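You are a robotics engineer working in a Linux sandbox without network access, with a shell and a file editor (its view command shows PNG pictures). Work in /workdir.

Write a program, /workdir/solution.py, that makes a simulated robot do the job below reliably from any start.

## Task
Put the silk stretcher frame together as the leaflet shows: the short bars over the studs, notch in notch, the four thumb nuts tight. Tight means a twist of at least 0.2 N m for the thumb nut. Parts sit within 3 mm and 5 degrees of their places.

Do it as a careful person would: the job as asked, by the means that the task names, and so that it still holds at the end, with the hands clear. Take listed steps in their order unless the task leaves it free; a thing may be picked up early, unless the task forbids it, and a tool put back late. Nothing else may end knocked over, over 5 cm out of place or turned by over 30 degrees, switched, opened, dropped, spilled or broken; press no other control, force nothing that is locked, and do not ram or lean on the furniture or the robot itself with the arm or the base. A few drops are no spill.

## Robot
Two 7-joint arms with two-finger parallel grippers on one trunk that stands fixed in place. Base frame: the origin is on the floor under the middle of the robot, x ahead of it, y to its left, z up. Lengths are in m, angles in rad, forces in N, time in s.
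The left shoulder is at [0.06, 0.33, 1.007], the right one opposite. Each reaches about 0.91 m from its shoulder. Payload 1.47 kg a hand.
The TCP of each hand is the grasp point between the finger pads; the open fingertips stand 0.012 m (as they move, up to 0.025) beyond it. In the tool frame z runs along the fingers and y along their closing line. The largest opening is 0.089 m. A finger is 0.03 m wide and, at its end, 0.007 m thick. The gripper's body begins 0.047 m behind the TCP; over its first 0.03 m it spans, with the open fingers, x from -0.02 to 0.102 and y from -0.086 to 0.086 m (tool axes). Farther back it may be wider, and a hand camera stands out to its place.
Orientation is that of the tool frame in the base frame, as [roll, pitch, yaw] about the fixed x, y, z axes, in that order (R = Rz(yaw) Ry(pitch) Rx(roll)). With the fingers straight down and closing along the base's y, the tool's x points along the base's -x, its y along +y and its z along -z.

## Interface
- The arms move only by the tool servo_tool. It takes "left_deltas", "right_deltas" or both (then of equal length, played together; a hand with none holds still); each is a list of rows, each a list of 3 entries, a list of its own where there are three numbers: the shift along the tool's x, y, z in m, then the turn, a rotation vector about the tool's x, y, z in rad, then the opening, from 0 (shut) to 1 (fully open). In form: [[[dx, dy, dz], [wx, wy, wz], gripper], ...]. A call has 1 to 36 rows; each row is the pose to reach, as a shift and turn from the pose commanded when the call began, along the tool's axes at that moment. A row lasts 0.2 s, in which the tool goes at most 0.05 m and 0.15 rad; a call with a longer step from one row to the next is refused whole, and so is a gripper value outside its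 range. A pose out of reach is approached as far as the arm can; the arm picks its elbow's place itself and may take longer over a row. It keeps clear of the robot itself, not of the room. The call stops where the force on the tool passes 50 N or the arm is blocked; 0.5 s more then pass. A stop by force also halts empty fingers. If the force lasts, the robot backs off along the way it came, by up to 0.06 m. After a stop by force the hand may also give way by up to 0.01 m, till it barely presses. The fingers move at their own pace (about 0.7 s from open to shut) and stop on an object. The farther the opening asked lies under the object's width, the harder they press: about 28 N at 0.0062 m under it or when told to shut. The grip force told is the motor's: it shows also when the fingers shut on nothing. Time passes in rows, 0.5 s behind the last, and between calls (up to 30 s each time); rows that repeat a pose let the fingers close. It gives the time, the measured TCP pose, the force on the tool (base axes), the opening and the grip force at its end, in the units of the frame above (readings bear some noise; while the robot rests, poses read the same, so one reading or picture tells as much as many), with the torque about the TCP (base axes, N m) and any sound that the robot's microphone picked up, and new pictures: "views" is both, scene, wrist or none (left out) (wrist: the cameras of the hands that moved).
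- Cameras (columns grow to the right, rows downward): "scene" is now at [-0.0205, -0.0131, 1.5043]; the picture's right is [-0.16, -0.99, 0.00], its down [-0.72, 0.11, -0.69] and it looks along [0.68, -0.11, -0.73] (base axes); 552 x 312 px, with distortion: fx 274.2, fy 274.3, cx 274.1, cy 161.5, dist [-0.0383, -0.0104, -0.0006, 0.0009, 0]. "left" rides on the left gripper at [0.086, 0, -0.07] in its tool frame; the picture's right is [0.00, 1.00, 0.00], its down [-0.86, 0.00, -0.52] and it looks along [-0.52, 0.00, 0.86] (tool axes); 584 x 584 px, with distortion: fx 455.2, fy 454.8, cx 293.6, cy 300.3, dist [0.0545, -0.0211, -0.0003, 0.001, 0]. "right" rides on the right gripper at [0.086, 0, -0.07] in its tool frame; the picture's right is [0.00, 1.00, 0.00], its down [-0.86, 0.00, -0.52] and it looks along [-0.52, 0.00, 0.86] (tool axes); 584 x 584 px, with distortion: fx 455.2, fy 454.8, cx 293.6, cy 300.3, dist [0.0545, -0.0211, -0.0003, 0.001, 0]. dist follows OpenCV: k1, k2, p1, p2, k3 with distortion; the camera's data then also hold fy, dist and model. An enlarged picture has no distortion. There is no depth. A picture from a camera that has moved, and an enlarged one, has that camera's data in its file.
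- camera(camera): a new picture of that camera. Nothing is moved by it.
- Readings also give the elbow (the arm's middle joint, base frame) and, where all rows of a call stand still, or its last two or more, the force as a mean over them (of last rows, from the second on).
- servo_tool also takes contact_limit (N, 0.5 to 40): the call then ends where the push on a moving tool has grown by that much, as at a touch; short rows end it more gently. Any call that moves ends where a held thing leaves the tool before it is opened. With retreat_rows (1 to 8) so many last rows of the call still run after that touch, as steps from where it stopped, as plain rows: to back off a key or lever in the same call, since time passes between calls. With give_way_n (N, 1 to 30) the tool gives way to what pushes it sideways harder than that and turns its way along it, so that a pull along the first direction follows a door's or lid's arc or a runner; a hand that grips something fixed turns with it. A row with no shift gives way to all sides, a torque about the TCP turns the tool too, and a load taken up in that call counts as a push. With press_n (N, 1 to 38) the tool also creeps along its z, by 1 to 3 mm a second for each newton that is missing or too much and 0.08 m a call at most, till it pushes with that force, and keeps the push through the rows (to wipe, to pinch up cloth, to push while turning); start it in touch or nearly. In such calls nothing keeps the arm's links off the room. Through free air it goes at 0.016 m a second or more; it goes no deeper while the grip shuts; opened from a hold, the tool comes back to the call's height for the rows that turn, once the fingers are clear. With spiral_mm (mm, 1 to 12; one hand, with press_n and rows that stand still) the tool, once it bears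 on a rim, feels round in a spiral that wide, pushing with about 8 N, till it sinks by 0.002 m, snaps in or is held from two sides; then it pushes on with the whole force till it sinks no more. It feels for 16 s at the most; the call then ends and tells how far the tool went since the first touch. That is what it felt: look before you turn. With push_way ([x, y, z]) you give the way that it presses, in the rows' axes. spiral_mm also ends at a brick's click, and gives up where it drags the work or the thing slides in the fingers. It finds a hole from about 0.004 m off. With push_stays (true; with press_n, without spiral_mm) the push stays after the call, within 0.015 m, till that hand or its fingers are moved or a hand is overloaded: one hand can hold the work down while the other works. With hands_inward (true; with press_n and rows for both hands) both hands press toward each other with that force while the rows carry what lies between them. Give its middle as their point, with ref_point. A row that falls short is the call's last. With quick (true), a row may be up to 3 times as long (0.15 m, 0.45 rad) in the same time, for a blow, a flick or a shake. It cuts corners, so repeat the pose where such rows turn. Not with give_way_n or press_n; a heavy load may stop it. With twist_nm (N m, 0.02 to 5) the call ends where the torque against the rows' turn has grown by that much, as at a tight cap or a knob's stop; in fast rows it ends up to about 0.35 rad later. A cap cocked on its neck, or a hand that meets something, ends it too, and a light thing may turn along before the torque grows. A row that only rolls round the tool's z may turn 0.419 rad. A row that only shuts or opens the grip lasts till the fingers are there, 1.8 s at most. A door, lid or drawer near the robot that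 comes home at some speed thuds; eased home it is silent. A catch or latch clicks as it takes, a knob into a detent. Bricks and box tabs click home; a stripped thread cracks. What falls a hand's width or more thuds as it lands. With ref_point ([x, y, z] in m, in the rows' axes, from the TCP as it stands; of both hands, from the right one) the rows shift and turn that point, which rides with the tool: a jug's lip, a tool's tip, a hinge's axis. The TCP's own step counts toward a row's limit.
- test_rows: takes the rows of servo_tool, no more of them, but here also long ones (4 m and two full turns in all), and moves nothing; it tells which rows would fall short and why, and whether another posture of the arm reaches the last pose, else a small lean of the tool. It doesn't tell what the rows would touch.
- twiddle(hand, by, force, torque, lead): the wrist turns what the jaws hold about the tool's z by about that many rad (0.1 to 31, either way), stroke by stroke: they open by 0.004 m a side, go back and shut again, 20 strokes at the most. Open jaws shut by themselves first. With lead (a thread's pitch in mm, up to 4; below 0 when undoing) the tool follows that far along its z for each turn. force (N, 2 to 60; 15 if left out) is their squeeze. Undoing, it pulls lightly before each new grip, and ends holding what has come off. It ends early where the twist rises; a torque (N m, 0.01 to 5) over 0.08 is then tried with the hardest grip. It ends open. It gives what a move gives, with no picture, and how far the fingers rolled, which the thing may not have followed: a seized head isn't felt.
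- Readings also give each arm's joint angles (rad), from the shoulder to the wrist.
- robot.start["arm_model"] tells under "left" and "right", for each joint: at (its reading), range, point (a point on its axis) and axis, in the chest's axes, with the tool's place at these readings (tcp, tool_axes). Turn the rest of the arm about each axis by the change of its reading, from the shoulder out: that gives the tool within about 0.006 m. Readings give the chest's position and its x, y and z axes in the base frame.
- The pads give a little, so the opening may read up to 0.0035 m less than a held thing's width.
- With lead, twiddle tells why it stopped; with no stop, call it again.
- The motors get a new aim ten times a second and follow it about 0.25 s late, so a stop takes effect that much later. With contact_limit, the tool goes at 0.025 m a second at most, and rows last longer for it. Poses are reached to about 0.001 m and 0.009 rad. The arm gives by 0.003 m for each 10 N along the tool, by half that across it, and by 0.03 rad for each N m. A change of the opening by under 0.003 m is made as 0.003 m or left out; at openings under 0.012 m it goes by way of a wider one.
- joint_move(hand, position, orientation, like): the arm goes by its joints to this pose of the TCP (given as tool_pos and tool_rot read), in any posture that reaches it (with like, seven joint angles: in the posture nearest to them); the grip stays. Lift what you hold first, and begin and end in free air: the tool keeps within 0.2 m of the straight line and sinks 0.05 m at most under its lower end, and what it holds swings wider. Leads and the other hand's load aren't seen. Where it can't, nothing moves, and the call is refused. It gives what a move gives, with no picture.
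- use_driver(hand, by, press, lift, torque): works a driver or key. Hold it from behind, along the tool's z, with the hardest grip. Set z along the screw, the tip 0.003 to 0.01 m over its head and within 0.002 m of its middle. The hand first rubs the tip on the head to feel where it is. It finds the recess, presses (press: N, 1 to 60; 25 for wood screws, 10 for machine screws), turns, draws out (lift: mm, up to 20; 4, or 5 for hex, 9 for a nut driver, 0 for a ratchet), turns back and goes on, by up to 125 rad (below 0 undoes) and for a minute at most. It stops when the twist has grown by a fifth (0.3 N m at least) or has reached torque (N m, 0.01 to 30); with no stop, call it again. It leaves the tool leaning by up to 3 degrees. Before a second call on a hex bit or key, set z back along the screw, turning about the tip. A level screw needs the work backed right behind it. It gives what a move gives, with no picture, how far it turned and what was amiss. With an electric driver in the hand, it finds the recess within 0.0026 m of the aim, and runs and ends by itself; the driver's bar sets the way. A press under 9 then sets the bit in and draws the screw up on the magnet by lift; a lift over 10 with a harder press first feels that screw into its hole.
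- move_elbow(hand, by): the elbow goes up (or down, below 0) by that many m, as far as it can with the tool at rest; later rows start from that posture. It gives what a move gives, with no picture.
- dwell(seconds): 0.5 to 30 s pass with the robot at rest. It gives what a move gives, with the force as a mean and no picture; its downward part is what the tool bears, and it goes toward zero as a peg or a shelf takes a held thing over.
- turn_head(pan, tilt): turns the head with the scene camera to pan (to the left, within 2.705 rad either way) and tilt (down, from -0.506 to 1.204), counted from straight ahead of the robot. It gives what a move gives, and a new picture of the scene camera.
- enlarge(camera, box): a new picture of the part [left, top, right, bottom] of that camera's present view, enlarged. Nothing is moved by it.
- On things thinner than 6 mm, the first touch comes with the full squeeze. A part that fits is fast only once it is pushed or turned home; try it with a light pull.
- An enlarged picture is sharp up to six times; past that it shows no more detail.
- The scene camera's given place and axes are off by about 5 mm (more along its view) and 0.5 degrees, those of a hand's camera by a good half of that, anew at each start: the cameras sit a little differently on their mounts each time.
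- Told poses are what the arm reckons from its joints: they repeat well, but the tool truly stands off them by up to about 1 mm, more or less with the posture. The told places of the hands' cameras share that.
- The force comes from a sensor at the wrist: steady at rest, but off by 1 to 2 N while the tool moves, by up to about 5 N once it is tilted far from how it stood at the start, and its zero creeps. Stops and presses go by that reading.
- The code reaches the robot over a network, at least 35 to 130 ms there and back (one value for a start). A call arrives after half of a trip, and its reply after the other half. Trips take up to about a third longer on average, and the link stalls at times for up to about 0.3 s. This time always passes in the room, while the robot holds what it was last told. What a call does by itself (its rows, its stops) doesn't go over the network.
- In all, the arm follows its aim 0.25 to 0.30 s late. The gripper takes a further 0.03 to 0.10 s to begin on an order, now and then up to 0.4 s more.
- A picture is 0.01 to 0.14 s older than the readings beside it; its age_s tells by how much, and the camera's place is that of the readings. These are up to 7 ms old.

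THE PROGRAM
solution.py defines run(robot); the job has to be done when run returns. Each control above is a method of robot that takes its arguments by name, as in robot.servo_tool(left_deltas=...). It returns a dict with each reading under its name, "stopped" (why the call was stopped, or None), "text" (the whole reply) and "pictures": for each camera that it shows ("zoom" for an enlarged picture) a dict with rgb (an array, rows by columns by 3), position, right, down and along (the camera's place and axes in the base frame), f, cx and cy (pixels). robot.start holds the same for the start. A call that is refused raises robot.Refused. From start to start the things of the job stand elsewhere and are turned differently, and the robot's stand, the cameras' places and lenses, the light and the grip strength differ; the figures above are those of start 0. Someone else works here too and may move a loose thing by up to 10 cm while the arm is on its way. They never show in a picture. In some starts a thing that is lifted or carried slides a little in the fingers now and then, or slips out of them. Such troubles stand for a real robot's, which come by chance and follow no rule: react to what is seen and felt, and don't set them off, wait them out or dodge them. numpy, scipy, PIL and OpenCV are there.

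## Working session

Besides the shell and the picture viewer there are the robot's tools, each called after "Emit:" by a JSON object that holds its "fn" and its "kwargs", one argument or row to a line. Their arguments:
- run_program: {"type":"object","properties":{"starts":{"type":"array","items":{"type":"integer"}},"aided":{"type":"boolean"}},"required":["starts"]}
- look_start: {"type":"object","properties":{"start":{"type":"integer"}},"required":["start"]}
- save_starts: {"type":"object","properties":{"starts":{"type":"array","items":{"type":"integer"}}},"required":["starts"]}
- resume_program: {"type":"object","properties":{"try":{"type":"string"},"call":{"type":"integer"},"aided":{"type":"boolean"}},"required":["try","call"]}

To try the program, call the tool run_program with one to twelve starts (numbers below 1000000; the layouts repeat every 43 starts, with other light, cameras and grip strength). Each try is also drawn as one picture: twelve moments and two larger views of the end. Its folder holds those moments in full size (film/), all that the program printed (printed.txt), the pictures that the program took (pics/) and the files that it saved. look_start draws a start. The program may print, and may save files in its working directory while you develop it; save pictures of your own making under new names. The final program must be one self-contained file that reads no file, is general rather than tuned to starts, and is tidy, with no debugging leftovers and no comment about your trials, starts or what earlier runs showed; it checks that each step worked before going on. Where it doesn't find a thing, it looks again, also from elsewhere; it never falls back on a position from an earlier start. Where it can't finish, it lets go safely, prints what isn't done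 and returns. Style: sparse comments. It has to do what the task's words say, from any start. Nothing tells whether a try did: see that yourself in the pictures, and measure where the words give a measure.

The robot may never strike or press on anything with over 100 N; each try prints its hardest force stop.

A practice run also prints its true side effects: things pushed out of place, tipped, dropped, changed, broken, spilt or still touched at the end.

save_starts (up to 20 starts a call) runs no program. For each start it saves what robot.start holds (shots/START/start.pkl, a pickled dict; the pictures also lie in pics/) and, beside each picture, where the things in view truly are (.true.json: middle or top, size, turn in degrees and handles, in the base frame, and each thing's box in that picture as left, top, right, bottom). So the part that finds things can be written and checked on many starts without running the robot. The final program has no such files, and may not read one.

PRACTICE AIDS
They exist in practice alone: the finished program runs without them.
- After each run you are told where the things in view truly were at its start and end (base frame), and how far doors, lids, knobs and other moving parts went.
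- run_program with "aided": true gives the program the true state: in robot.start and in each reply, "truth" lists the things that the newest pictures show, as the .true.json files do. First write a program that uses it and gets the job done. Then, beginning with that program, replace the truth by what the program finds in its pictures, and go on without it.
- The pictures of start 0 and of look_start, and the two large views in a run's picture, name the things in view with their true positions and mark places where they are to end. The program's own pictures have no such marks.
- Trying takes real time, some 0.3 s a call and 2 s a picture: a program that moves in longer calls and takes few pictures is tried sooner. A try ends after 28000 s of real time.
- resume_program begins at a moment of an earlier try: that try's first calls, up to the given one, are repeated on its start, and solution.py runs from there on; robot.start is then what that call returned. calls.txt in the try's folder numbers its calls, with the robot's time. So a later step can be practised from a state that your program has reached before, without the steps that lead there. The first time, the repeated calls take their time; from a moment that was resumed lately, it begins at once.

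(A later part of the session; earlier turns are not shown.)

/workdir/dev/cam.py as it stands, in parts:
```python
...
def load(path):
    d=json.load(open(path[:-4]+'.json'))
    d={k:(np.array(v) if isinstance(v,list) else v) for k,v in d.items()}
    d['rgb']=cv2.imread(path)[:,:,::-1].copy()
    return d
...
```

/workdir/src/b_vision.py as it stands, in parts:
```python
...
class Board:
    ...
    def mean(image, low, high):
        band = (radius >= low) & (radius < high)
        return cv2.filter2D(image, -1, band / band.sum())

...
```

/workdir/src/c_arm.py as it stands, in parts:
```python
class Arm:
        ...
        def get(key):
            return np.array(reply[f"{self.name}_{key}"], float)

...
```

```bash
cd /workdir; ls runs | tail -3; cat runs/015_start5/notes.txt
```

```text
013_start5
014_start5
015_start5
   7.2 c3 pic v001
   9.5 c5 pic v002
  18.8 c8 pic v003
  21.1 c10 pic v004
  21.1 c10 survey 4 n[477 105   0   0] s[515  15   0  90] s[ 475 -407    0 -142] n[ 451 -476    0    0] n[576 110   0   0] n[ 542 -475    0    0] l[  426  -200     0 -1544] l[  534  -172     0 -1408]
  26.8 c12 pic v005
  30.4 c14 pic v006
  33.4 c16 pic v007
  36.2 c18 pic v008
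  39.9 c20 pic v009
  39.9 c20 calibrated right [  2.13  -1.83   0.42  -3.65  -4.39   3.89 899.13] 17
  47.9 c23 pic v010
  51.6 c25 pic v011
  54.5 c27 pic v012
  57.4 c29 pic v013
  61.1 c31 pic v014
  61.1 c31 calibrated left [ -1.62   0.52   8.29   1.7    4.08   2.64 899.74] 14
  61.1 c31 site [ 470. -180.    0.] front 0.340 cost 0.2
  61.1 c31 take right long [ 534.85 -172.24    0.  ] -> [ 535. -180.    0.] cost 0.1 shift 0 lean 0.0 space 0.069
  74.4 c35 pic v015
  74.4 c35 expect long [-1.37 -0.6   0.    6.09  0.  ] 1.00/1.00/0.90/-/1.00/-
  79.4 c38 closed right long w 28.0 24.9 [-0.08 -0.15 -0.33] [0.131, -0.2479, 1.284]
  79.4 c39 pic v016
  79.4 c39 load free [-0.69 -0.15  0.22  3.27 -1.  ] 0.85/0.83/-/-/-/- w 28.0
  79.4 c39 expect long [-0.7  -0.18  0.    3.25  0.  ] 0.85/0.86/-/-/-/-
  82.3 c42 pic v017
  82.3 c42 load free [-0.15  1.19 -0.01  0.34  3.6 ] 0.91/0.86/-/-/-/- w 28.0
  82.3 c42 expect long [-0.16  1.32  0.    0.35  0.  ] 0.91/0.86/-/-/-/-
  87.0 c44 put 0.2
  88.0 c45 slide 1.19
  89.0 c46 slide 1.19
  90.0 c47 slide 0.76
  90.9 c48 slide 0.76
  91.9 c49 slide 0.76
  99.3 c54 pic v018
  99.3 c54 expect long [ 0.05 -0.39  0.    1.28  0.  ] 1.00/1.00/0.97/0.95/0.95/1.00
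  99.3 c54 pair 21.93
  99.3 c54 take right long [ 426.57 -199.38    0.  ] -> [ 405.61 -180.72    0.  ] cost 0.1 shift 0 lean 0.0 space 0.071
 103.3 c56 pic v019
 103.3 c56 expect long [-1.4   0.02  0.    6.43  0.  ] 1.00/1.00/0.95/-/0.95/-
 108.2 c59 closed right long w 28.0 25.3 [-0.27  0.46  0.57] [0.0909, -0.434, 1.284]
 108.2 c60 pic v020
 108.2 c60 load free [-0.73 -0.05  0.47  1.47 -2.15] 0.85/0.85/-/-/-/- w 28.0
 108.2 c60 expect long [-0.75 -0.05  0.    1.38  0.  ] 0.85/0.85/-/-/-/-
 110.9 c63 pic v021
 110.9 c63 load free [-0.32 -1.26  0.03  1.18 -2.93] 0.97/0.83/-/-/-/- w 28.0
 110.9 c63 expect long [-0.32 -1.08  0.    1.01  0.  ] 0.97/0.83/-/-/-/-
 115.4 c65 put 0.1
 116.4 c66 slide 0.40
 124.5 c71 pic v022
 124.5 c71 expect long [ 0.42  1.    0.   -0.39  0.  ] 1.00/1.00/1.00/1.00/1.00/1.00
 124.5 c71 expect long [ 0.06 -0.07  0.    0.23  0.  ] 1.00/1.00/0.97/1.00/1.00/1.00
 124.5 c71 pair 0.46
 124.5 c71 take right short [ 473.41 -405.55    0.  ] -> [ 471.15 -295.01    0.  ] cost 0.0 shift 0 lean 0.0 space 0.034
 127.1 c73 pic v023
 127.1 c73 expect short [-0.11 -0.25  0.    0.47  0.  ] 1.00/1.00/-/1.00/1.00/1.00
 132.5 c76 closed right short w 28.0 24.9 [ 0.1  -0.2  -0.03] [0.0681, -0.3949, 1.2972]
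 132.5 c77 pic v024
 132.5 c77 load free [ 0.1  -0.49  0.12  1.65  1.41] 0.85/1.00/-/-/1.00/1.00 w 28.0
 132.5 c77 expect short [ 0.02 -0.47  0.    1.7   0.  ] 0.85/1.00/-/-/1.00/1.00
 136.2 c80 pic v025
 136.2 c80 load free [-0.11  0.26 -0.13  0.2  -1.06] 0.85/0.97/-/-/1.00/0.85 w 28.0
 136.2 c80 expect short [-0.02  0.25  0.    0.02  0.  ] 0.85/0.97/-/-/1.00/0.85
 136.2 c80 expect long [-0.79  0.64  0.   -0.09  0.  ] 1.00/1.00/1.00/-/-/-
 141.3 c82 feel short [0. 0.] [0.36 0.1  0.1 ] [-0.2, -0.1, 1.5]
 143.9 c85 pic v026
 143.9 c85 expect short [ 0.13 -0.13  0.44  0.22  3.67] 1.00/1.00/1.00/-/-/-
 146.1 c87 pic v027
 146.1 c87 expect long [ 0.73 -0.5   0.   -0.25  0.  ] 1.00/1.00/1.00/1.00/1.00/1.00
 146.1 c87 expect long [ 0.79 -0.65  0.    0.01  0.  ] 1.00/1.00/0.95/0.97/0.89/1.00
 146.1 c87 pair 0.49
 146.1 c87 take left short [517.76  15.59   0.  ] -> [470.29 -64.95   0.  ] cost 0.1 shift 0 lean 0.0 space 0.022
 153.8 c90 pic v028
 153.8 c90 expect short [-0.27 -0.17  0.    0.22  0.  ] 1.00/1.00/-/1.00/1.00/1.00
 158.5 c93 closed left short w 28.0 24.5 [-0.28 -0.42  0.06] [0.145, 0.2009, 1.261]
 158.5 c94 pic v029
 158.5 c94 load free [-0.07 -0.93 -0.07 -3.84  4.51] 0.94/1.00/-/-/-/0.95 w 28.0
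 158.5 c94 expect short [-0.2  -0.93  0.   -3.93  0.  ] 0.94/1.00/-/-/-/0.95
 162.0 c97 pic v030
 162.0 c97 load free [ 0.64 -0.36 -0.45  1.16  4.64] 0.44/0.96/-/-/-/0.85 w 28.0
 162.0 c97 expect short [ 0.61 -0.32  0.   -0.31  0.  ] 0.44/0.95/-/-/-/0.95
 162.0 c97 expect long [ 1.84 -0.69  0.   -5.12  0.  ] 1.00/1.00/-/1.00/-/-
 167.6 c99 feel short [0. 0.] [ 0.52 -0.2  -0.2 ] [-0.2, -0.1, 0.3]
 170.1 c102 pic v031
 170.1 c102 expect short [-0.09  0.16  0.31  0.4   4.12] 1.00/1.00/1.00/-/-/-
 170.1 c102 take right nut [ 540.97 -474.04    0.  ] -> [ 538.47 -296.1    23.5 ] cost 0.0 shift 0 lean 0.0 space 0.060
 178.1 c106 pic v032
 178.1 c106 expect nut [-0.44 -0.43  0.    0.    0.  ] 1.00/1.00
 182.8 c109 closed right nut w 26.8 24.7 [0.47 0.07 0.37] [0.1237, -0.4808, 1.255]
 182.8 c110 pic v033
 182.8 c110 load free [-0.39 -0.35  0.21  0.   -8.07] 1.00/1.00 w 26.8
 182.8 c110 expect nut [-0.48 -0.32  0.    0.    0.  ] 1.00/1.00
 189.1 c113 pic v034
 189.1 c113 load free [-0.84  0.41 -0.1   0.   -4.64] 0.83/1.00 w 26.8
 189.1 c113 expect nut [-0.84  0.58  0.    0.    0.  ] 0.83/1.00
 189.1 c113 expect long [-2.59  1.49  0.   -1.86  0.  ] 1.00/1.00/1.00/-/0.95/-
 193.7 c116 feel nut [0. 0.] [ 0.61 -0.74  0.4 ] [0.2, -0.3, 0.4]
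 198.6 c120 pic v035
 198.6 c120 expect nut [-0.99  0.26  0.    0.    0.  ] 0.96/1.00
 198.6 c120 take right nut [ 448.91 -474.64    0.  ] -> [ 405.8  -293.69   23.5 ] cost 0.0 shift 0 lean 0.0 space 0.121
 202.1 c122 pic v036
 202.1 c122 expect nut [-0.68  0.46  0.    0.    0.  ] 1.00/1.00
 207.0 c125 closed right nut w 26.8 24.2 [-0.03  0.58  0.67] [0.0819, -0.301, 1.3019]
 207.0 c126 pic v037
 207.0 c126 load free [ -0.28   0.15   0.13   0.   -13.38] 1.00/1.00 w 26.8
 207.0 c126 expect nut [-0.22  0.14  0.    0.    0.  ] 1.00/1.00
 212.9 c129 pic v038
 212.9 c129 load free [-1.39  0.83 -0.09  0.   -6.87] 0.88/1.00 w 26.8
 212.9 c129 expect nut [-1.4   1.01  0.    0.    0.  ] 0.85/1.00
 212.9 c129 expect long [-0.4   0.01  0.   -3.04  0.  ] 1.00/1.00/1.00/-/1.00/-
 217.1 c132 feel nut [0. 0.] [0.35 0.11 2.3 ] [0.1, -0.5, 0.0]
 220.8 c135 feel nut [1.3 0. ] [0.85 0.61 2.3 ] [-0.1, -0.1, -0.2]
 224.7 c138 feel nut [0.65 1.13] [0.75 0.68 0.5 ] [0.2, -0.3, 0.3]
 229.4 c142 pic v039
 229.4 c142 expect nut [ 0.01 -0.93  0.    0.    0.  ] 0.98/1.00
 229.4 c142 take left nut [580.64 110.77   0.  ] -> [404.18 -63.69  23.5 ] cost 0.1 shift 0 lean 0.0 space 0.063
 240.5 c146 pic v040
 240.5 c146 expect nut [-0.94 -0.34  0.    0.    0.  ] 1.00/1.00
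 245.6 c149 closed left nut w 26.8 25.0 [-0.3   0.17  0.86] [0.3069, 0.4341, 1.1368]
 245.6 c150 pic v041
 245.6 c150 load free [  0.6    0.54  -0.12   0.   -11.18] 0.88/1.00 w 26.8
 245.6 c150 expect nut [0.41 0.35 0.   0.   0.  ] 0.88/1.00
 254.4 c154 pic v042
 254.4 c154 load free [  0.94  -0.48  -0.08   0.   -10.43] 1.00/1.00 w 26.8
 254.4 c154 expect nut [ 1.13 -0.33  0.    0.    0.  ] 1.00/1.00
 254.4 c154 expect long [  3.99  -0.88   0.   -10.5    0.  ] 1.00/1.00/-/1.00/-/0.37
 259.0 c157 feel nut [0. 0.] [0.38 0.19 0.5 ] [-0.6, -0.4, 0.6]
 263.8 c161 pic v043
 263.8 c161 expect nut [-0.12  0.15  0.    0.    0.  ] 0.75/1.00
 263.8 c161 take left nut [477.93 104.42   0.  ] -> [539.37 -65.48  23.5 ] cost 0.0 shift 0 lean 0.0 space 0.116
 268.1 c163 pic v044
 268.1 c163 expect nut [-0.56 -0.24  0.    0.    0.  ] 1.00/1.00
 273.3 c166 closed left nut w 26.8 25.1 [-0.27 -0.18 -0.34] [0.224, 0.442, 1.2289]
 273.3 c167 pic v045
 273.3 c167 load free [-0.63 -0.3   0.32  0.   -3.23] 0.98/1.00 w 26.8
 273.3 c167 expect nut [-0.88 -0.16  0.    0.    0.  ] 0.98/1.00
 278.0 c169 stop None [ 0.49 -0.08  0.08] (array([ 0.51, -0.09,  0.08]), np.float64(3.952011929413334), np.float64(-0.0020000025365413737))
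 278.0 c169 SETBACK the left arm was held up on its way
 286.8 c173 put -0.2
 295.2 c178 pic v046
 297.5 c180 pic v047
 312.1 c184 pic v048
 314.4 c186 pic v049
 314.4 c186 survey 4 n[ 497   15    0 2627] s[ 472  -65    0 3132] s[ 470 -294    0 3135] n[ 405 -294   24 4746] n[ 408  -65   24 3789] n[ 536 -295   24 4711] l[ 407 -180    0 4706] l[ 537 -181    0 4712]
 314.4 c186 take left nut [496.89  14.75   0.  ] -> [536.8  -65.65  23.5 ] cost 0.0 shift 0 lean 0.0 space 0.030
 323.5 c189 pic v050
 323.5 c189 expect nut [-0.72  0.47  0.    0.    0.  ] 1.00/1.00
 328.7 c192 closed left nut w 26.8 24.8 [-0.77 -0.02  0.16] [0.3069, 0.3981, 1.1589]
 328.7 c193 pic v051
 328.7 c193 load free [-0.35 -0.55  0.21  0.   -8.94] 1.00/1.00 w 26.8
 328.7 c193 expect nut [-0.42 -0.51  0.    0.    0.  ] 0.98/1.00
 333.4 c195 stop None [ 0.49 -0.08  0.08] (array([ 0.51, -0.09,  0.08]), np.float64(3.9491722704139747), np.float64(0.005000000878081186))
 333.4 c195 SETBACK the left arm was held up on its way
 341.0 c198 put 0.1
 349.1 c203 pic v052
 351.4 c205 pic v053
 360.7 c208 pic v054
 363.0 c210 pic v055
 363.0 c210 survey 4 n[ 496   15    0 2617] s[ 472  -65    0 3134] s[ 471 -295    0 3134] n[ 406 -294   24 4746] n[ 408  -65   24 3789] n[ 536 -295   24 4711] l[ 407 -180    0 4707] l[ 537 -181    0 4713]
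 363.0 c210 take left nut [495.83  15.1    0.  ] -> [536.87 -65.6   23.5 ] cost 0.0 shift 0 lean 0.0 space 0.031
 372.1 c213 pic v056
 372.1 c213 expect nut [-0.88 -0.05  0.    0.    0.  ] 1.00/1.00
 376.9 c216 closed left nut w 26.8 24.6 [ 0.16 -0.05  0.06] [0.3129, 0.3989, 1.147]
 376.9 c217 pic v057
 376.9 c217 load free [-0.11 -0.37  0.13  0.   -9.18] 1.00/1.00 w 26.8
 376.9 c217 expect nut [-0.12 -0.37  0.    0.    0.  ] 0.98/1.00
 381.6 c219 stop None [ 0.49 -0.08  0.08] (array([ 0.51, -0.09,  0.08]), np.float64(3.9493016554587266), np.float64(-0.002000021092596121))
 381.6 c219 SETBACK the left arm was held up on its way
 389.5 c222 put -0.3
 397.6 c227 pic v058
 399.9 c229 pic v059
 409.2 c232 pic v060
 411.5 c234 pic v061
 411.5 c234 survey 4 n[ 496   14    0 2625] s[ 472  -65    0 3134] s[ 471 -295    0 3135] n[ 405 -294   24 4746] n[ 408  -65   24 3789] n[ 536 -295   24 4711] l[ 407 -180    0 4707] l[ 537 -181    0 4713]
 411.5 c234 take left nut [496.21  14.37   0.  ] -> [536.85 -65.55  23.5 ] cost 0.0 shift 0 lean 0.0 space 0.031
 420.6 c237 pic v062
 420.6 c237 expect nut [-0.21  0.02  0.    0.    0.  ] 1.00/1.00
 425.9 c240 closed left nut w 26.8 25.0 [ 0.7   0.21 -0.24] [0.3099, 0.3961, 1.1541]
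 425.9 c241 pic v063
 425.9 c241 load free [-0.9   0.43 -0.06  0.   -8.74] 1.00/1.00 w 26.8
 425.9 c241 expect nut [-0.74  0.34  0.    0.    0.  ] 1.00/1.00
 430.6 c243 stop None [ 0.49 -0.08  0.08] (array([ 0.51, -0.09,  0.08]), np.float64(3.949342907835167), np.float64(-0.001000006453610313))
 430.6 c243 SETBACK the left arm was held up on its way
 438.3 c246 put -0.3
 447.8 c252 pic v064
 450.1 c254 pic v065
 459.5 c257 pic v066
 461.8 c259 pic v067
 461.8 c259 survey 4 n[ 496   15    0 2620] s[ 472  -65    0 3133] s[ 470 -294    0 3133] n[ 405 -294   24 4746] n[ 410  -64   24 3789] n[ 536 -295   24 4711] l[ 407 -180    0 4707] l[ 537 -181    0 4713]
 461.8 c259 take left nut [495.85  15.01   0.  ] -> [536.96 -65.59  23.5 ] cost 0.0 shift 0 lean 0.0 space 0.031
 470.9 c262 pic v068
 470.9 c262 expect nut [-0.76  0.03  0.    0.    0.  ] 1.00/1.00
 476.1 c265 closed left nut w 26.4 24.6 [ 0.11 -0.14 -0.04] [0.309, 0.398, 1.1549]
 476.1 c266 pic v069
 476.1 c266 load free [ -0.24  -0.1   -0.11   0.   -13.66] 1.00/1.00 w 26.4
 476.1 c266 expect nut [ 0.03 -0.25  0.    0.    0.  ] 1.00/1.00
 480.8 c268 stop None [ 0.49 -0.08  0.08] (array([ 0.51, -0.09,  0.08]), np.float64(3.9494043320271577), np.float64(1.084209169508491e-19))
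 480.8 c268 SETBACK the left arm was held up on its way
```

View /workdir/runs/015_start5/film.png

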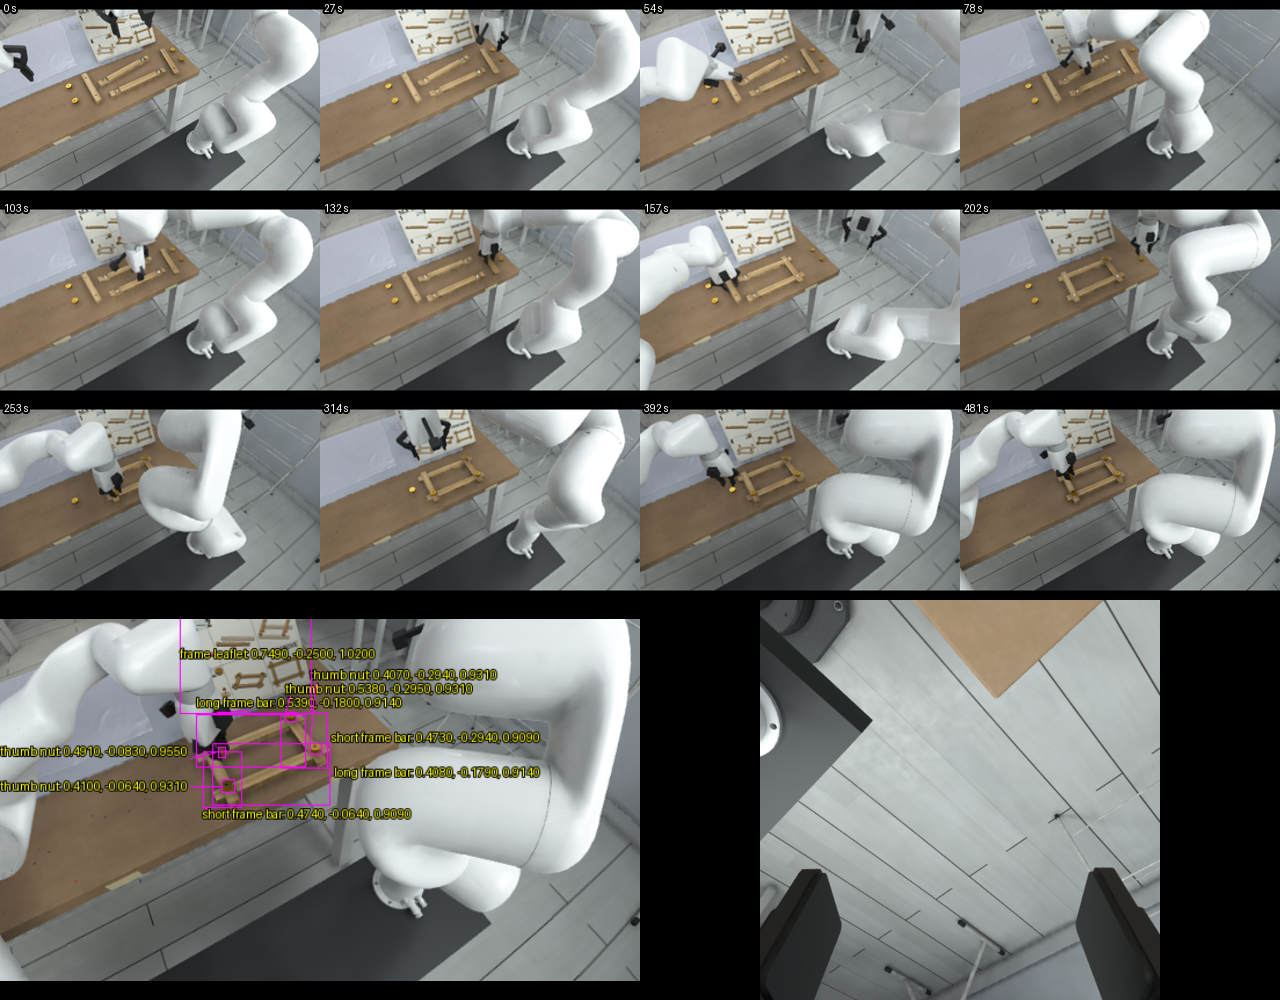

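```bash
cd /workdir; ls runs/015_start5 | grep -v '^v0' ; sed -n 150,175p runs/015_start5/calls.txt | cut -c1-400; python - <<'EOF'
import pickle
st=pickle.load(open('shots/5/start.pkl','rb'))
print(st['arm_model']['left']); print(st['chest position'], st['chest axes'])
EOF
```

```text
calls.txt
film
film.png
notes.txt
pics
printed.txt
solution.py
150 245.6 s camera
151 247.3 s servo_tool
152 253.0 s servo_tool
153 254.4 s servo_tool
154 254.5 s camera
155 256.0 s servo_tool
156 257.2 s servo_tool
157 259.0 s servo_tool
158 261.4 s servo_tool
159 262.4 s servo_tool
160 263.8 s servo_tool
161 263.8 s camera
162 268.1 s servo_tool
163 268.1 s camera
164 269.4 s servo_tool
165 271.8 s servo_tool
166 273.3 s servo_tool
167 273.4 s camera
168 275.0 s servo_tool
169 278.0 s servo_tool
170 279.0 s servo_tool
171 282.4 s servo_tool
172 283.6 s servo_tool
173 286.8 s servo_tool
174 287.8 s servo_tool
175 289.4 s servo_tool
{'at': [0.94963, -0.3838, -0.30543, 1.68948, -0.11641, 1.81811, -2.50559], 'range': [[-3.05433, 3.05433], [-2.02458, 2.05949], [-3.05433, 3.05433], [-0.05236, 3.15905], [-3.05433, 3.05433], [-1.65806, 3.10669], [-3.05433, 3.05433]], 'point': [[0.06, 0.33, 0.0], [0.06, 0.33, 0.0], [-0.0039, 0.4192, 0.2717], [0.036, 0.3907, 0.2904], [0.2932, 0.2117, 0.4489], [0.2932, 0.2117, 0.4489], [0.3544, 0.1666, 0.3519]], 'axis': [[0.0, 0.0, -1.0], [0.8132, 0.582, 0.0], [0.218, -0.3045, -0.9272], [0.6132, 0.7818, -0.1126], [-0.7797, 0.5763, -0.2448], [0.5944, 0.8042, 0.0], [0.0, 0.0, 1.0]], 'slides': [False, False, False, False, False, False, False], 'tcp': [0.3543, 0.1666, 0.2021], 'tool_axes': [[-1.0, 0.0005, 0.0], [0.0005, 1.0, 0.0], [0.0, 0.0, -1.0]]}
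[-0.0001, -0.0001, 1.007] [[1.0, -0.0002, 0.0], [0.0002, 1.0, 0.0], [0.0, 0.0, 1.0]]
```

```bash
cd /workdir; cat dev/viz.py dev/mont.py; ls runs/015_start5/pics | head -5; python - <<'EOF'
import cv2,numpy as np
ims=[]
for n in (33,34,37,38,41,42):
    im=cv2.imread(f'runs/015_start5/v{n:03d}.png')
    c=im[300:460,214:374]
    c=cv2.resize(c,None,fx=3,fy=3,interpolation=cv2.INTER_CUBIC)
    for k in range(0,480,60): 
        c[k,::6]=(0,0,255); c[::6,k]=(0,0,255)
    ims.append(c)
cv2.imwrite('dev/m.png',np.vstack([np.hstack(ims[0::2]),np.hstack(ims[1::2])]))
EOF
```

```text
def draw(edges_list, rgb, z=2):
    im = cv2.resize(np.ascontiguousarray(np.asarray(rgb)[..., ::-1]), None, fx=z, fy=z, interpolation=cv2.INTER_CUBIC)
    for e in edges_list:
        if not len(e.local): continue
        ok = e.found & (np.abs(e.misfit()) < 3)
        for p, k in zip(e.predicted(), ok):
            cv2.circle(im, (int((p[0] + .5) * z), int((p[1] + .5) * z)), 1, (0, 160, 0) if k else (0, 0, 255), -1)
    return im
def loadpic(path):
    import json
    from PIL import Image
    d = json.load(open(path[:-4] + '.json')); d['rgb'] = np.array(Image.open(path).convert('RGB'))
    return d
import sys, cv2, numpy as np
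out, cols, size = sys.argv[1], int(sys.argv[2]), int(sys.argv[3])
ims=[]
for f in sys.argv[4:]:
    im=cv2.imread(f); h,w=im.shape[:2]; s=size/max(h,w)
    im=cv2.resize(im,(int(w*s),int(h*s)),interpolation=cv2.INTER_AREA)
    cv2.putText(im,f.split('/')[-1][:-4],(4,16),0,0.5,(0,0,255),1)
    ims.append(im)
H=max(i.shape[0] for i in ims)
ims=[cv2.copyMakeBorder(i,0,H-i.shape[0],0,size-i.shape[1],0) for i in ims]
while len(ims)%cols: ims.append(np.zeros_like(ims[0]))
cv2.imwrite(out,np.vstack([np.hstack(ims[i:i+cols]) for i in range(0,len(ims),cols)]))
000_left.json
000_left.png
000_right.json
000_right.png
000_scene.json
```

View /workdir/dev/m.png

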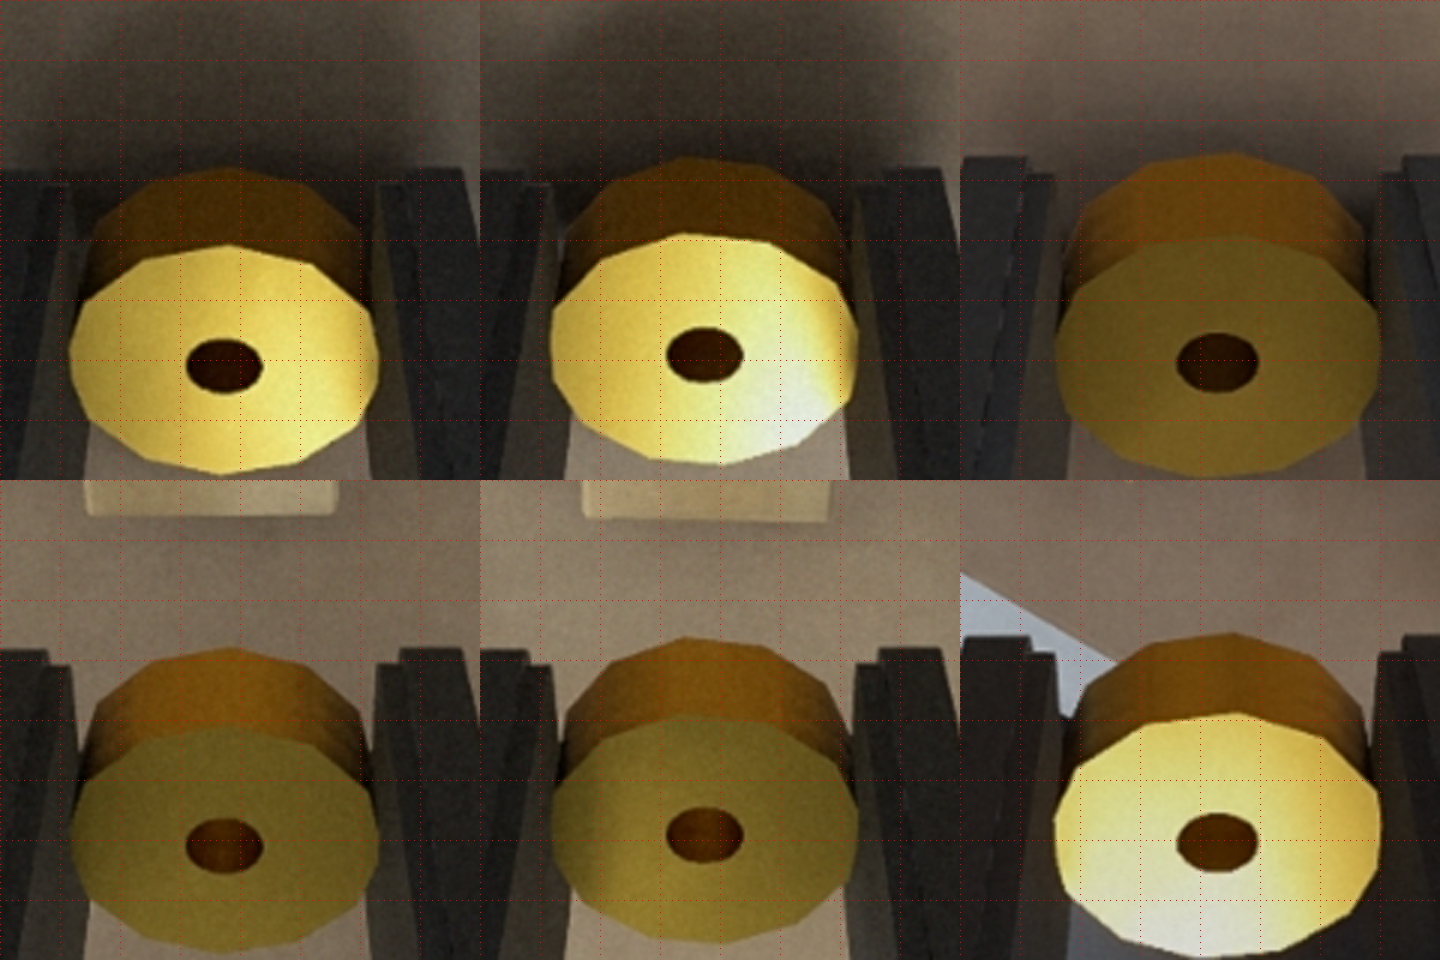

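```bash
cd /workdir; python - <<'EOF'
import pickle,numpy as np,glob
from scipy.spatial.transform import Rotation
np.set_printoptions(precision=2,suppress=True,linewidth=200)
for f in sorted(glob.glob('runs/015_start5/v*.pkl'))[:46]:
    d=pickle.load(open(f,'rb'))
    A=np.column_stack([d[k] for k in('right','down','along')])
    s,c=0.5177,0.8556
    T=np.array([[0,1,0],[-c,0,-s],[-s,0,c]]).T  # cam axes in tool
    R=A@T.T
    pos=d['pos']+d['mount'][6]*np.array([0,0,1])
    yaw=np.arctan2(-R[0,1],R[1,1])
    print(f[-8:-4],d['arm'][0],(np.array(d['position'])-pos)@R*1e3,f"dyaw {((yaw-d['yaw']+np.pi)%(2*np.pi)-np.pi)*1e3:.1f}",f"tilt {R[2,:2]*1e3}",d.get('age_s'))
EOF
```

```text
v001 l [ 86.05  -0.62 -70.19] dyaw -1.3 tilt [1.39 2.7 ] 0.101
v002 l [ 85.93  -0.4  -70.36] dyaw -0.6 tilt [ 2.78 -1.5 ] 0.091
v003 r [ 86.94  -0.18 -69.73] dyaw -1.0 tilt [ 3.14 -2.9 ] 0.098
v004 r [ 87.2   -0.13 -69.4 ] dyaw -0.3 tilt [-2.25  3.1 ] 0.107
v005 r [ 86.78  -0.7  -69.39] dyaw -0.2 tilt [-1.03 -1.4 ] 0.113
v006 r [ 85.57  -0.7  -69.54] dyaw -0.3 tilt [-1.53  0.8 ] 0.108
v007 r [ 85.71   0.02 -70.15] dyaw 0.0 tilt [482.72  -6.1 ] 0.097
v008 r [ 86.03   0.48 -69.38] dyaw 0.3 tilt [-0.94  0.5 ] 0.099
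v009 r [ 87.04   0.32 -69.75] dyaw -0.1 tilt [ 1.7 -1.3] 0.091
v010 l [ 85.67  -0.27 -70.59] dyaw 0.4 tilt [2.56 3.6 ] 0.085
v011 l [ 86.41  -0.72 -70.12] dyaw -1.5 tilt [-1.44 -3.  ] 0.09
v012 l [ 86.99  -0.06 -70.16] dyaw -0.8 tilt [478.    0.3] 0.111
v013 l [ 86.65   0.48 -70.43] dyaw -0.3 tilt [ 5.56 -2.8 ] 0.09
v014 l [ 85.99   0.17 -70.26] dyaw 0.1 tilt [-0.58 -1.4 ] 0.095
v015 r [ 86.2   -0.93 -69.9 ] dyaw -0.0 tilt [2.33 0.3 ] 0.095
v016 r [ 86.4   -0.74 -69.46] dyaw -1.5 tilt [ 2.78 -0.6 ] 0.105
v017 r [ 86.51  -0.76 -69.65] dyaw -0.2 tilt [ 2.92 -0.3 ] 0.091
v018 r [ 85.52  -0.24 -69.68] dyaw -0.2 tilt [250.88  -1.2 ] 0.097
v019 r [ 86.09  -0.62 -69.7 ] dyaw -0.0 tilt [ 1.11 -2.4 ] 0.11
v020 r [ 86.1   -0.53 -69.4 ] dyaw -1.3 tilt [ 1.03 -3.5 ] 0.097
v021 r [ 86.64  -0.67 -69.72] dyaw -0.4 tilt [ 3.28 -0.3 ] 0.098
v022 r [ 85.68   0.04 -69.61] dyaw 1.3 tilt [248.38  -1.2 ] 0.107
v023 r [ 85.71   0.05 -69.51] dyaw 0.3 tilt [ 3.5 -2.4] 0.111
v024 r [ 85.67   0.17 -69.65] dyaw -0.6 tilt [ 4.17 -2.5 ] 0.086
v025 r [ 85.66  -0.12 -69.74] dyaw -0.8 tilt [ 6.5 -3.6] 0.092
v026 r [ 85.54   0.04 -69.47] dyaw -0.2 tilt [ 6.23 -3.5 ] 0.107
v027 r [ 85.67  -0.05 -69.59] dyaw -0.6 tilt [247.23  -3.9 ] 0.112
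v028 l [ 86.57   0.43 -70.23] dyaw -1.4 tilt [ 2.06 -2.4 ] 0.105
v029 l [ 86.57   0.34 -70.22] dyaw -1.6 tilt [-2.33  0.5 ] 0.081
v030 l [ 87.06   0.64 -70.03] dyaw -1.5 tilt [0.81 0.4 ] 0.095
v031 l [ 86.57   0.47 -70.32] dyaw -1.5 tilt [0.89 0.9 ] 0.092
v032 r [ 85.7    0.28 -69.26] dyaw -1.1 tilt [ 0.58 -3.7 ] 0.086
v033 r [ 85.55   0.44 -69.49] dyaw -0.7 tilt [-2.16  3.7 ] 0.096
v034 r [ 86.    -0.58 -69.36] dyaw 0.5 tilt [-2.92  0.5 ] 0.111
v035 r [ 86.34   0.72 -69.86] dyaw -0.9 tilt [2.78 0.  ] 0.094
v036 r [ 85.77  -0.1  -69.89] dyaw -0.8 tilt [-2.25 -1.9 ] 0.115
v037 r [ 85.42   0.34 -69.69] dyaw 0.4 tilt [4.89 0.3 ] 0.105
v038 r [ 86.39  -1.04 -69.63] dyaw -0.8 tilt [4.39 2.4 ] 0.106
v039 r [ 86.07   0.97 -69.5 ] dyaw -1.3 tilt [-7.05  1.8 ] 0.093
v040 l [ 86.6   -0.6  -70.38] dyaw 0.4 tilt [3.58 2.7 ] 0.103
v041 l [ 86.14  -0.59 -70.33] dyaw 0.3 tilt [3.22 2.1 ] 0.084
v042 l [ 86.43   0.37 -69.97] dyaw 0.4 tilt [6.14 0.6 ] 0.1
v043 l [ 86.56  -0.21 -70.1 ] dyaw -1.4 tilt [ 0.09 -2.5 ] 0.102
v044 l [ 86.61   0.44 -70.44] dyaw -0.1 tilt [1.97 1.8 ] 0.083
v045 l [ 86.59   0.07 -70.48] dyaw -0.2 tilt [-2.02  1.9 ] 0.104
v046 l [ 86.08  -0.42 -70.38] dyaw -0.2 tilt [-2.11 -1.3 ] 0.087
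```

```bash
cd /workdir; python - <<'EOF'
import pickle,numpy as np,glob
from scipy.spatial.transform import Rotation
np.set_printoptions(precision=2,suppress=True,linewidth=200)
rows={'left':[],'right':[]}
for f in sorted(glob.glob('runs/015_start5/v*.pkl')):
    d=pickle.load(open(f,'rb'))
    A=np.column_stack([d[k] for k in('right','down','along')])
    s,c=0.5177,0.8556
    T=np.array([[0,1,0],[-c,0,-s],[-s,0,c]]).T  # cam axes in tool
    R=A@T.T
    pos=d['pos']+d['mount'][6]*np.array([0,0,1])
    rows[d['arm']].append((f[-8:-4],R,(np.array(d['position'])-pos)*1e3,pos,d['yaw']))
for arm,rr in rows.items():
    M=np.vstack([np.c_[R,np.eye(3)] for _,R,_,_,_ in rr]); b=np.concatenate([x[2] for x in rr])
    M=np.vstack([M,[0,0,0,0,0,1]]); b=np.r_[b,0]
    sol=np.linalg.lstsq(M,b,rcond=None)[0]
    print(arm,sol)
    for n,R,o,pos,yaw in rr[:28]: print('  ',n,o-R@sol[:3],pos,f'{yaw:.2f}')
EOF
cat runs/015_start5/pics/$(ls runs/015_start5/pics | grep json | sed -n 10p)
```

```text
left [ 86.29   0.   -70.2    0.36  -0.35   0.09]
   v001 [ 0.5  -0.46 -0.02] [0.4  0.3  1.15] 0.46
   v002 [ 0.35 -0.41  0.16] [0.4  0.11 1.15] -0.03
   v010 [ 0.67 -0.11  0.38] [ 0.47 -0.    1.02] 0.26
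   v011 [ 0.73 -0.05 -0.07] [ 0.47 -0.    1.02] 1.66
   v012 [ 0.53 -0.35  0.29] [0.47 0.   1.02] 2.46
   v013 [ 0.41 -0.43  0.22] [ 0.47 -0.    1.02] 3.26
   v014 [ 0.15 -0.3   0.05] [0.47 0.   1.02] 4.66
   v028 [ 0.29 -0.41  0.02] [0.52 0.02 0.98] 3.22
   v029 [ 0.3  -0.32 -0.  ] [0.52 0.01 0.93] 3.22
   v030 [ 0.77 -0.64 -0.17] [ 0.47 -0.06  0.98] 3.14
   v031 [ 0.28 -0.48  0.12] [ 0.47 -0.07  0.98] 3.14
   v040 [ 0.2  -0.63  0.19] [0.58 0.11 0.98] 0.78
   v041 [ 0.52 -0.32  0.12] [0.58 0.11 0.93] 0.79
   v042 [ 0.34 -0.2  -0.23] [ 0.37 -0.09  0.98] 3.79
   v043 [-0.04 -0.35 -0.11] [ 0.41 -0.06  0.99] 0.79
   v044 [ 0.06 -0.55  0.23] [0.48 0.1  0.98] 2.62
   v045 [ 0.22 -0.19  0.28] [0.48 0.1  0.93] 2.62
   v046 [ 0.38 -0.28  0.18] [0.41 0.3  1.15] 0.46
   v047 [ 0.29 -0.3   0.23] [0.41 0.11 1.15] -0.02
   v050 [ 0.73 -0.08 -0.11] [0.5  0.01 0.98] 2.62
   v051 [ 0.56 -0.4   0.31] [0.5  0.02 0.93] 2.62
   v052 [ 0.62 -0.45 -0.13] [0.41 0.3  1.15] 0.46
   v053 [ 0.36 -0.28 -0.04] [0.41 0.11 1.15] -0.02
   v056 [-0.02 -0.38  0.15] [0.5  0.02 0.98] 2.62
   v057 [ 0.28 -0.35  0.04] [0.5  0.01 0.93] 2.62
   v058 [ 0.08 -0.35  0.29] [0.41 0.3  1.15] 0.46
   v059 [ 0.49 -0.23  0.13] [0.41 0.11 1.15] -0.02
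   v062 [ 0.61 -0.36  0.36] [0.5  0.01 0.98] 2.61
right [ 86.34  -0.05 -69.58  -0.75  -0.06  -0.01]
   v003 [-0.59  0.15  0.15] [ 0.4  -0.3   1.15] 5.83
   v004 [-0.85 -0.11 -0.19] [ 0.4  -0.11  1.15] 6.31
   v005 [-0.77  0.11 -0.2 ] [ 0.47 -0.4   1.02] 5.18
   v006 [-1.    0.06 -0.05] [ 0.47 -0.4   1.02] 3.77
   v007 [-0.83  0.06  0.18] [ 0.47 -0.4   1.02] 2.97
   v008 [-0.62 -0.04 -0.2 ] [ 0.47 -0.4   1.02] 2.17
   v009 [-0.75 -0.22  0.18] [ 0.47 -0.4   1.02] 0.77
   v015 [-0.84 -0.29  0.32] [ 0.54 -0.17  0.98] 4.86
   v016 [-0.69 -0.04 -0.12] [ 0.53 -0.17  0.93] 4.87
   v017 [-0.72  0.16  0.07] [ 0.54 -0.18  0.98] 4.72
   v018 [-0.83  0.19 -0.12] [ 0.42 -0.18  1.1 ] 3.14
   v019 [-0.57 -0.25  0.13] [ 0.43 -0.2   0.98] 4.72
   v020 [-0.48 -0.25 -0.17] [ 0.42 -0.2   0.93] 4.73
   v021 [-0.62  0.28  0.13] [ 0.41 -0.18  0.98] 4.71
   v022 [-0.66 -0.08 -0.15] [ 0.42 -0.18  1.1 ] 3.14
   v023 [-0.64 -0.02 -0.08] [ 0.47 -0.41  0.98] 2.99
   v024 [-0.69 -0.12  0.06] [ 0.47 -0.41  0.93] 2.99
   v025 [-0.67  0.06  0.16] [ 0.47 -0.29  0.98] 3.13
   v026 [-0.8  -0.09 -0.11] [ 0.47 -0.29  0.98] 3.13
   v027 [-0.66  0.01 -0.17] [ 0.42 -0.18  1.1 ] 3.14
   v032 [-0.71 -0.14 -0.33] [ 0.54 -0.47  0.98] 2.89
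   v033 [-0.9  -0.27 -0.09] [ 0.54 -0.47  0.93] 2.88
   v034 [-0.53 -0.35 -0.23] [ 0.54 -0.33  0.98] 4.71
   v035 [-0.76 -0.1   0.28] [ 0.54 -0.29  0.99] 1.71
   v036 [-0.54  0.19  0.31] [ 0.45 -0.47  0.98] 2.88
   v037 [-1.01 -0.14  0.1 ] [ 0.45 -0.47  0.93] 2.88
   v038 [-0.98  0.02  0.04] [ 0.41 -0.33  0.98] 4.75
   v039 [-1.06  0.08 -0.07] [ 0.41 -0.29  0.99] 1.75
{"position": [0.5079, -0.4076, 1.1222], "right": [-0.169, -0.9856, -0.0061], "down": [-0.9849, 0.1685, 0.0404], "along": [-0.0388, 0.0128, -0.9992], "f": 455.2, "cx": 293.6, "cy": 300.3, "fy": 454.8, "dist": [0.0545, -0.0211, -0.0003, 0.001, 0], "model": "radial", "age_s": 0.097}
```

```bash
cd /workdir; python - <<'EOF'
import pickle,numpy as np
from scipy.spatial.transform import Rotation
np.set_printoptions(precision=2,suppress=True,linewidth=200)
for arm in('left','right'):
    o=[]
    for s in range(43):
        st=pickle.load(open(f'shots/{s}/start.pkl','rb'))
        R=Rotation.from_euler('xyz',st[arm+'_tool_rot']).as_matrix()
        o.append((np.array(st['pictures'][arm]['position'])-st[arm+'_tool_pos'])@R*1e3)
    print(arm,np.mean(o,0),np.std(o,0))
EOF
cat > solution.py <<'EOF'
import numpy as np
from scipy.spatial.transform import Rotation
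def show(tag,r,full=False):
    print(tag,r['time_s'],r['left_tool_pos'],r['left_elbow'],r['left_joint angles'],r.get('stopped'))
    if full: print('   TEXT',[l for l in r['text'].splitlines() if not l.startswith(('left_','right_','time','chest','head'))])
def run(robot):
    r=robot.start
    show('start',r,True); print(r['right_tool_pos'],r['right_elbow'],r['right_joint angles'])
    def rows(r,d):
        R=Rotation.from_euler('xyz',r['left_tool_rot']).as_matrix()
        return [[(np.array(d)*k/3@R).tolist(),[0,0,0],0.0] for k in (1,2,3,3)]
    t=robot.test_rows(left_deltas=rows(r,[0.05,0,0])); print(t['text'])
    r=robot.servo_tool(left_deltas=rows(r,[0.05,0,0]),views='none'); show('push',r,True)
    r=robot.move_elbow(hand='left',by=0.3); show('elbow',r,True)
    t=robot.test_rows(left_deltas=rows(r,[0.05,0,0])); print(t['text'])
    r=robot.servo_tool(left_deltas=rows(r,[0.05,0,0]),views='none'); show('push',r,True)
    r=robot.move_elbow(hand='right',by=0.3); print(r['time_s'],r['right_tool_pos'],r['right_elbow'],r['right_joint angles']); show('relbow',r,True)
    r=robot.move_elbow(hand='right',by=0.3); print(r['time_s'],r['right_tool_pos'],r['right_elbow'],r['right_joint angles']); show('relbow',r,True)
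EOF
```

```text
left [ 86.27  -0.06 -70.23] [0.34 0.39 0.14]
right [ 86.31   0.04 -69.7 ] [0.46 0.5  0.15]
```

Emit:
{"fn": "resume_program", "kwargs": {
  "try": "015_start5",
  "call": 169
}}

```text
start 5: the program ran to its end; ended at 283 s after 7 calls; force stops 0; side effects: frame nut is still touched; picture: runs/016_start5/film.png
truly, at the start (base frame, m): long frame bar middle [0.535, -0.172, 0.914], turned -81.0 degrees; long frame bar middle [0.427, -0.199, 0.914], turned 91.0 degrees; short frame bar middle [0.517, 0.016, 0.909], turned 5.0 degrees; short frame bar middle [0.475, -0.406, 0.909], turned -9.0 degrees; thumb nut middle [0.579, 0.111, 0.907], turned 99.0 degrees; thumb nut middle [0.542, -0.475, 0.907], turned -107.0 degrees; thumb nut middle [0.478, 0.105, 0.907], turned 112.0 degrees; thumb nut middle [0.45, -0.475, 0.907], turned -8.0 degrees
truly, at the end (base frame, m): long frame bar middle [0.539, -0.18, 0.914], turned -90.0 degrees; long frame bar middle [0.408, -0.179, 0.914], turned 89.0 degrees; short frame bar middle [0.474, -0.064, 0.909], turned -1.0 degrees; short frame bar middle [0.473, -0.294, 0.909], turned -1.0 degrees; thumb nut middle [0.41, -0.064, 0.931], turned 114.0 degrees; thumb nut middle [0.538, -0.295, 0.931], turned -174.0 degrees; thumb nut middle [0.495, -0.082, 0.956], turned -175.0 degrees; thumb nut middle [0.407, -0.294, 0.931], turned -57.0 degrees; frame leaflet middle [0.749, -0.25, 1.02], turned -90.0 degrees
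start 278.0 [0.4897, -0.0838, 0.9771] [0.3132, 0.297, 1.1601] [3.063, -1.014, -1.618, 1.365, -1.011, 1.641, 2.035] None
   TEXT ['left hand out of reach, approached as far as the arm can: row 12 (row 12: joint 1 at its end (1 is at the shoulder); short by 0.011 m and 0.07 rad)', "left joints allow a turn about the tool's z of: [5.061, -1.047]"]
[0.3006, -0.5203, 1.099] [0.116, -0.154, 1.2411] [1.433, 0.805, -2.503, 2.149, 0.443, 1.679, 0.976]
left hand would fall short: row 1, 2, 3, 4 (row 1: joint 1 at its end (1 is at the shoulder); short by 0.014 m and 0.0 rad; another posture of the arm reaches the last pose)
push 278.8 [0.4929, -0.0822, 0.9776] [0.3132, 0.297, 1.1601] [3.065, -1.012, -1.623, 1.356, -1.009, 1.641, 2.033] None
   TEXT ['left hand out of reach, approached as far as the arm can: row 1 (row 1: joint 1 at its end (1 is at the shoulder); short by 0.014 m and 0.0 rad)', "left joints allow a turn about the tool's z of: [5.061, -1.047]"]
elbow 279.7 [0.4928, -0.0823, 0.9777] [0.3132, 0.297, 1.1601] [3.065, -1.012, -1.623, 1.356, -1.009, 1.641, 2.033] None
   TEXT ['left hand out of reach, approached as far as the arm can: row 1']
left hand would fall short: row 1, 2, 3, 4 (row 1: joint 1 at its end (1 is at the shoulder); short by 0.014 m and 0.0 rad; another posture of the arm reaches the last pose)
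push 280.5 [0.4949, -0.0821, 0.9781] [0.313, 0.2959, 1.1598] [3.068, -1.014, -1.627, 1.347, -1.011, 1.644, 2.028] None
   TEXT ['left hand out of reach, approached as far as the arm can: row 1 (row 1: joint 1 at its end (1 is at the shoulder); short by 0.014 m and 0.0 rad)', "left joints allow a turn about the tool's z of: [5.061, -1.047]"]
281.9 [0.3003, -0.5205, 1.0992] [0.014, -0.214, 1.2771] [2.068, 0.599, -2.862, 2.175, 0.154, 1.553, 1.314]
relbow 281.9 [0.4951, -0.0822, 0.9781] [0.313, 0.2959, 1.1598] [3.068, -1.012, -1.627, 1.346, -1.011, 1.644, 2.028] None
   TEXT ['right hand out of reach, approached as far as the arm can: row 1']
282.8 [0.3004, -0.5204, 1.0995] [0.014, -0.214, 1.2771] [2.065, 0.6, -2.861, 2.175, 0.154, 1.553, 1.312]
relbow 282.8 [0.4952, -0.0821, 0.9782] [0.313, 0.2959, 1.1598] [3.07, -1.012, -1.627, 1.346, -1.011, 1.644, 2.028] None
   TEXT ['right hand out of reach, approached as far as the arm can: row 1']
```

```bash
cd /workdir; python - <<'EOF'
import pickle
st=pickle.load(open('shots/5/start.pkl','rb'))
print(st['arm_model']['right'])
EOF
cat > solution.py <<'EOF'
import numpy as np
from scipy.spatial.transform import Rotation
DOWN = np.diag([-1.0, 1.0, -1.0])
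def show(tag,h,r):
    print(tag,r['time_s'],r[h+'_tool_pos'],r[h+'_tool_rot'],r[h+'_elbow'],r[h+'_joint angles'],r.get('stopped'))
    print('   TEXT',[l for l in r['text'].splitlines() if not l.startswith(('left_','right_','time','chest','head'))])
def jm(robot,h,pos,wrist):
    side=1 if h=='left' else -1
    b=np.arctan2(pos[1]-0.33*side,pos[0]-0.06)
    R=Rotation.from_rotvec([0,0,b+np.pi+wrist]).as_matrix()@DOWN
    try:
        r=robot.joint_move(hand=h,position=list(pos),orientation=Rotation.from_matrix(R).as_euler('xyz').tolist(),like=[-side*b,0,0,1.6,0,1.6,side*wrist])
        show('jm',h,r)
    except robot.Refused as e: print('refused',e)
def run(robot):
    r=robot.start
    R=Rotation.from_euler('xyz',r['left_tool_rot']).as_matrix()
    r=robot.servo_tool(left_deltas=[[(np.array([-0.1,0.03,0.12])*k/4@R).tolist(),[0,0,0],0.0] for k in (1,2,3,4,4)],views='none'); show('up','left',r)
    jm(robot,'right',[0.3,-0.52,1.1],1.0)
    jm(robot,'left',[0.39,-0.05,1.1],1.5)
    jm(robot,'left',[0.39,0.2,1.1],-2.5)
    jm(robot,'left',[0.3,0.52,1.1],0)
    jm(robot,'right',[0.4,0.1,1.05],-2.0)
    jm(robot,'right',[0.4,-0.4,1.05],2.0)
EOF
```

```text
{'at': [1.37584, -0.43825, -0.56095, 1.54985, -0.24766, 1.95896, -2.3808], 'range': [[-3.05433, 3.05433], [-2.02458, 2.05949], [-3.05433, 3.05433], [-0.05236, 3.15905], [-3.05433, 3.05433], [-1.65806, 3.10669], [-3.05433, 3.05433]], 'point': [[0.06, -0.33, 0.0], [0.06, -0.33, 0.0], [0.0359, -0.452, 0.2653], [0.0711, -0.4179, 0.2842], [0.2926, -0.2319, 0.4833], [0.2926, -0.2319, 0.4833], [0.3476, -0.1795, 0.3863]], 'axis': [[0.0, 0.0, 1.0], [-0.9811, 0.1937, 0.0], [-0.0822, -0.4164, 0.9055], [-0.7375, 0.6365, 0.2258], [0.6685, 0.6404, 0.3782], [-0.6914, 0.7225, -0.0013], [0.0007, -0.0011, -1.0]], 'slides': [False, False, False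, False, False, False, False], 'tcp': [0.3477, -0.1796, 0.2365], 'tool_axes': [[-1.0, -0.0026, -0.0007], [-0.0026, 1.0, -0.0011], [0.0007, -0.0011, -1.0]]}
```

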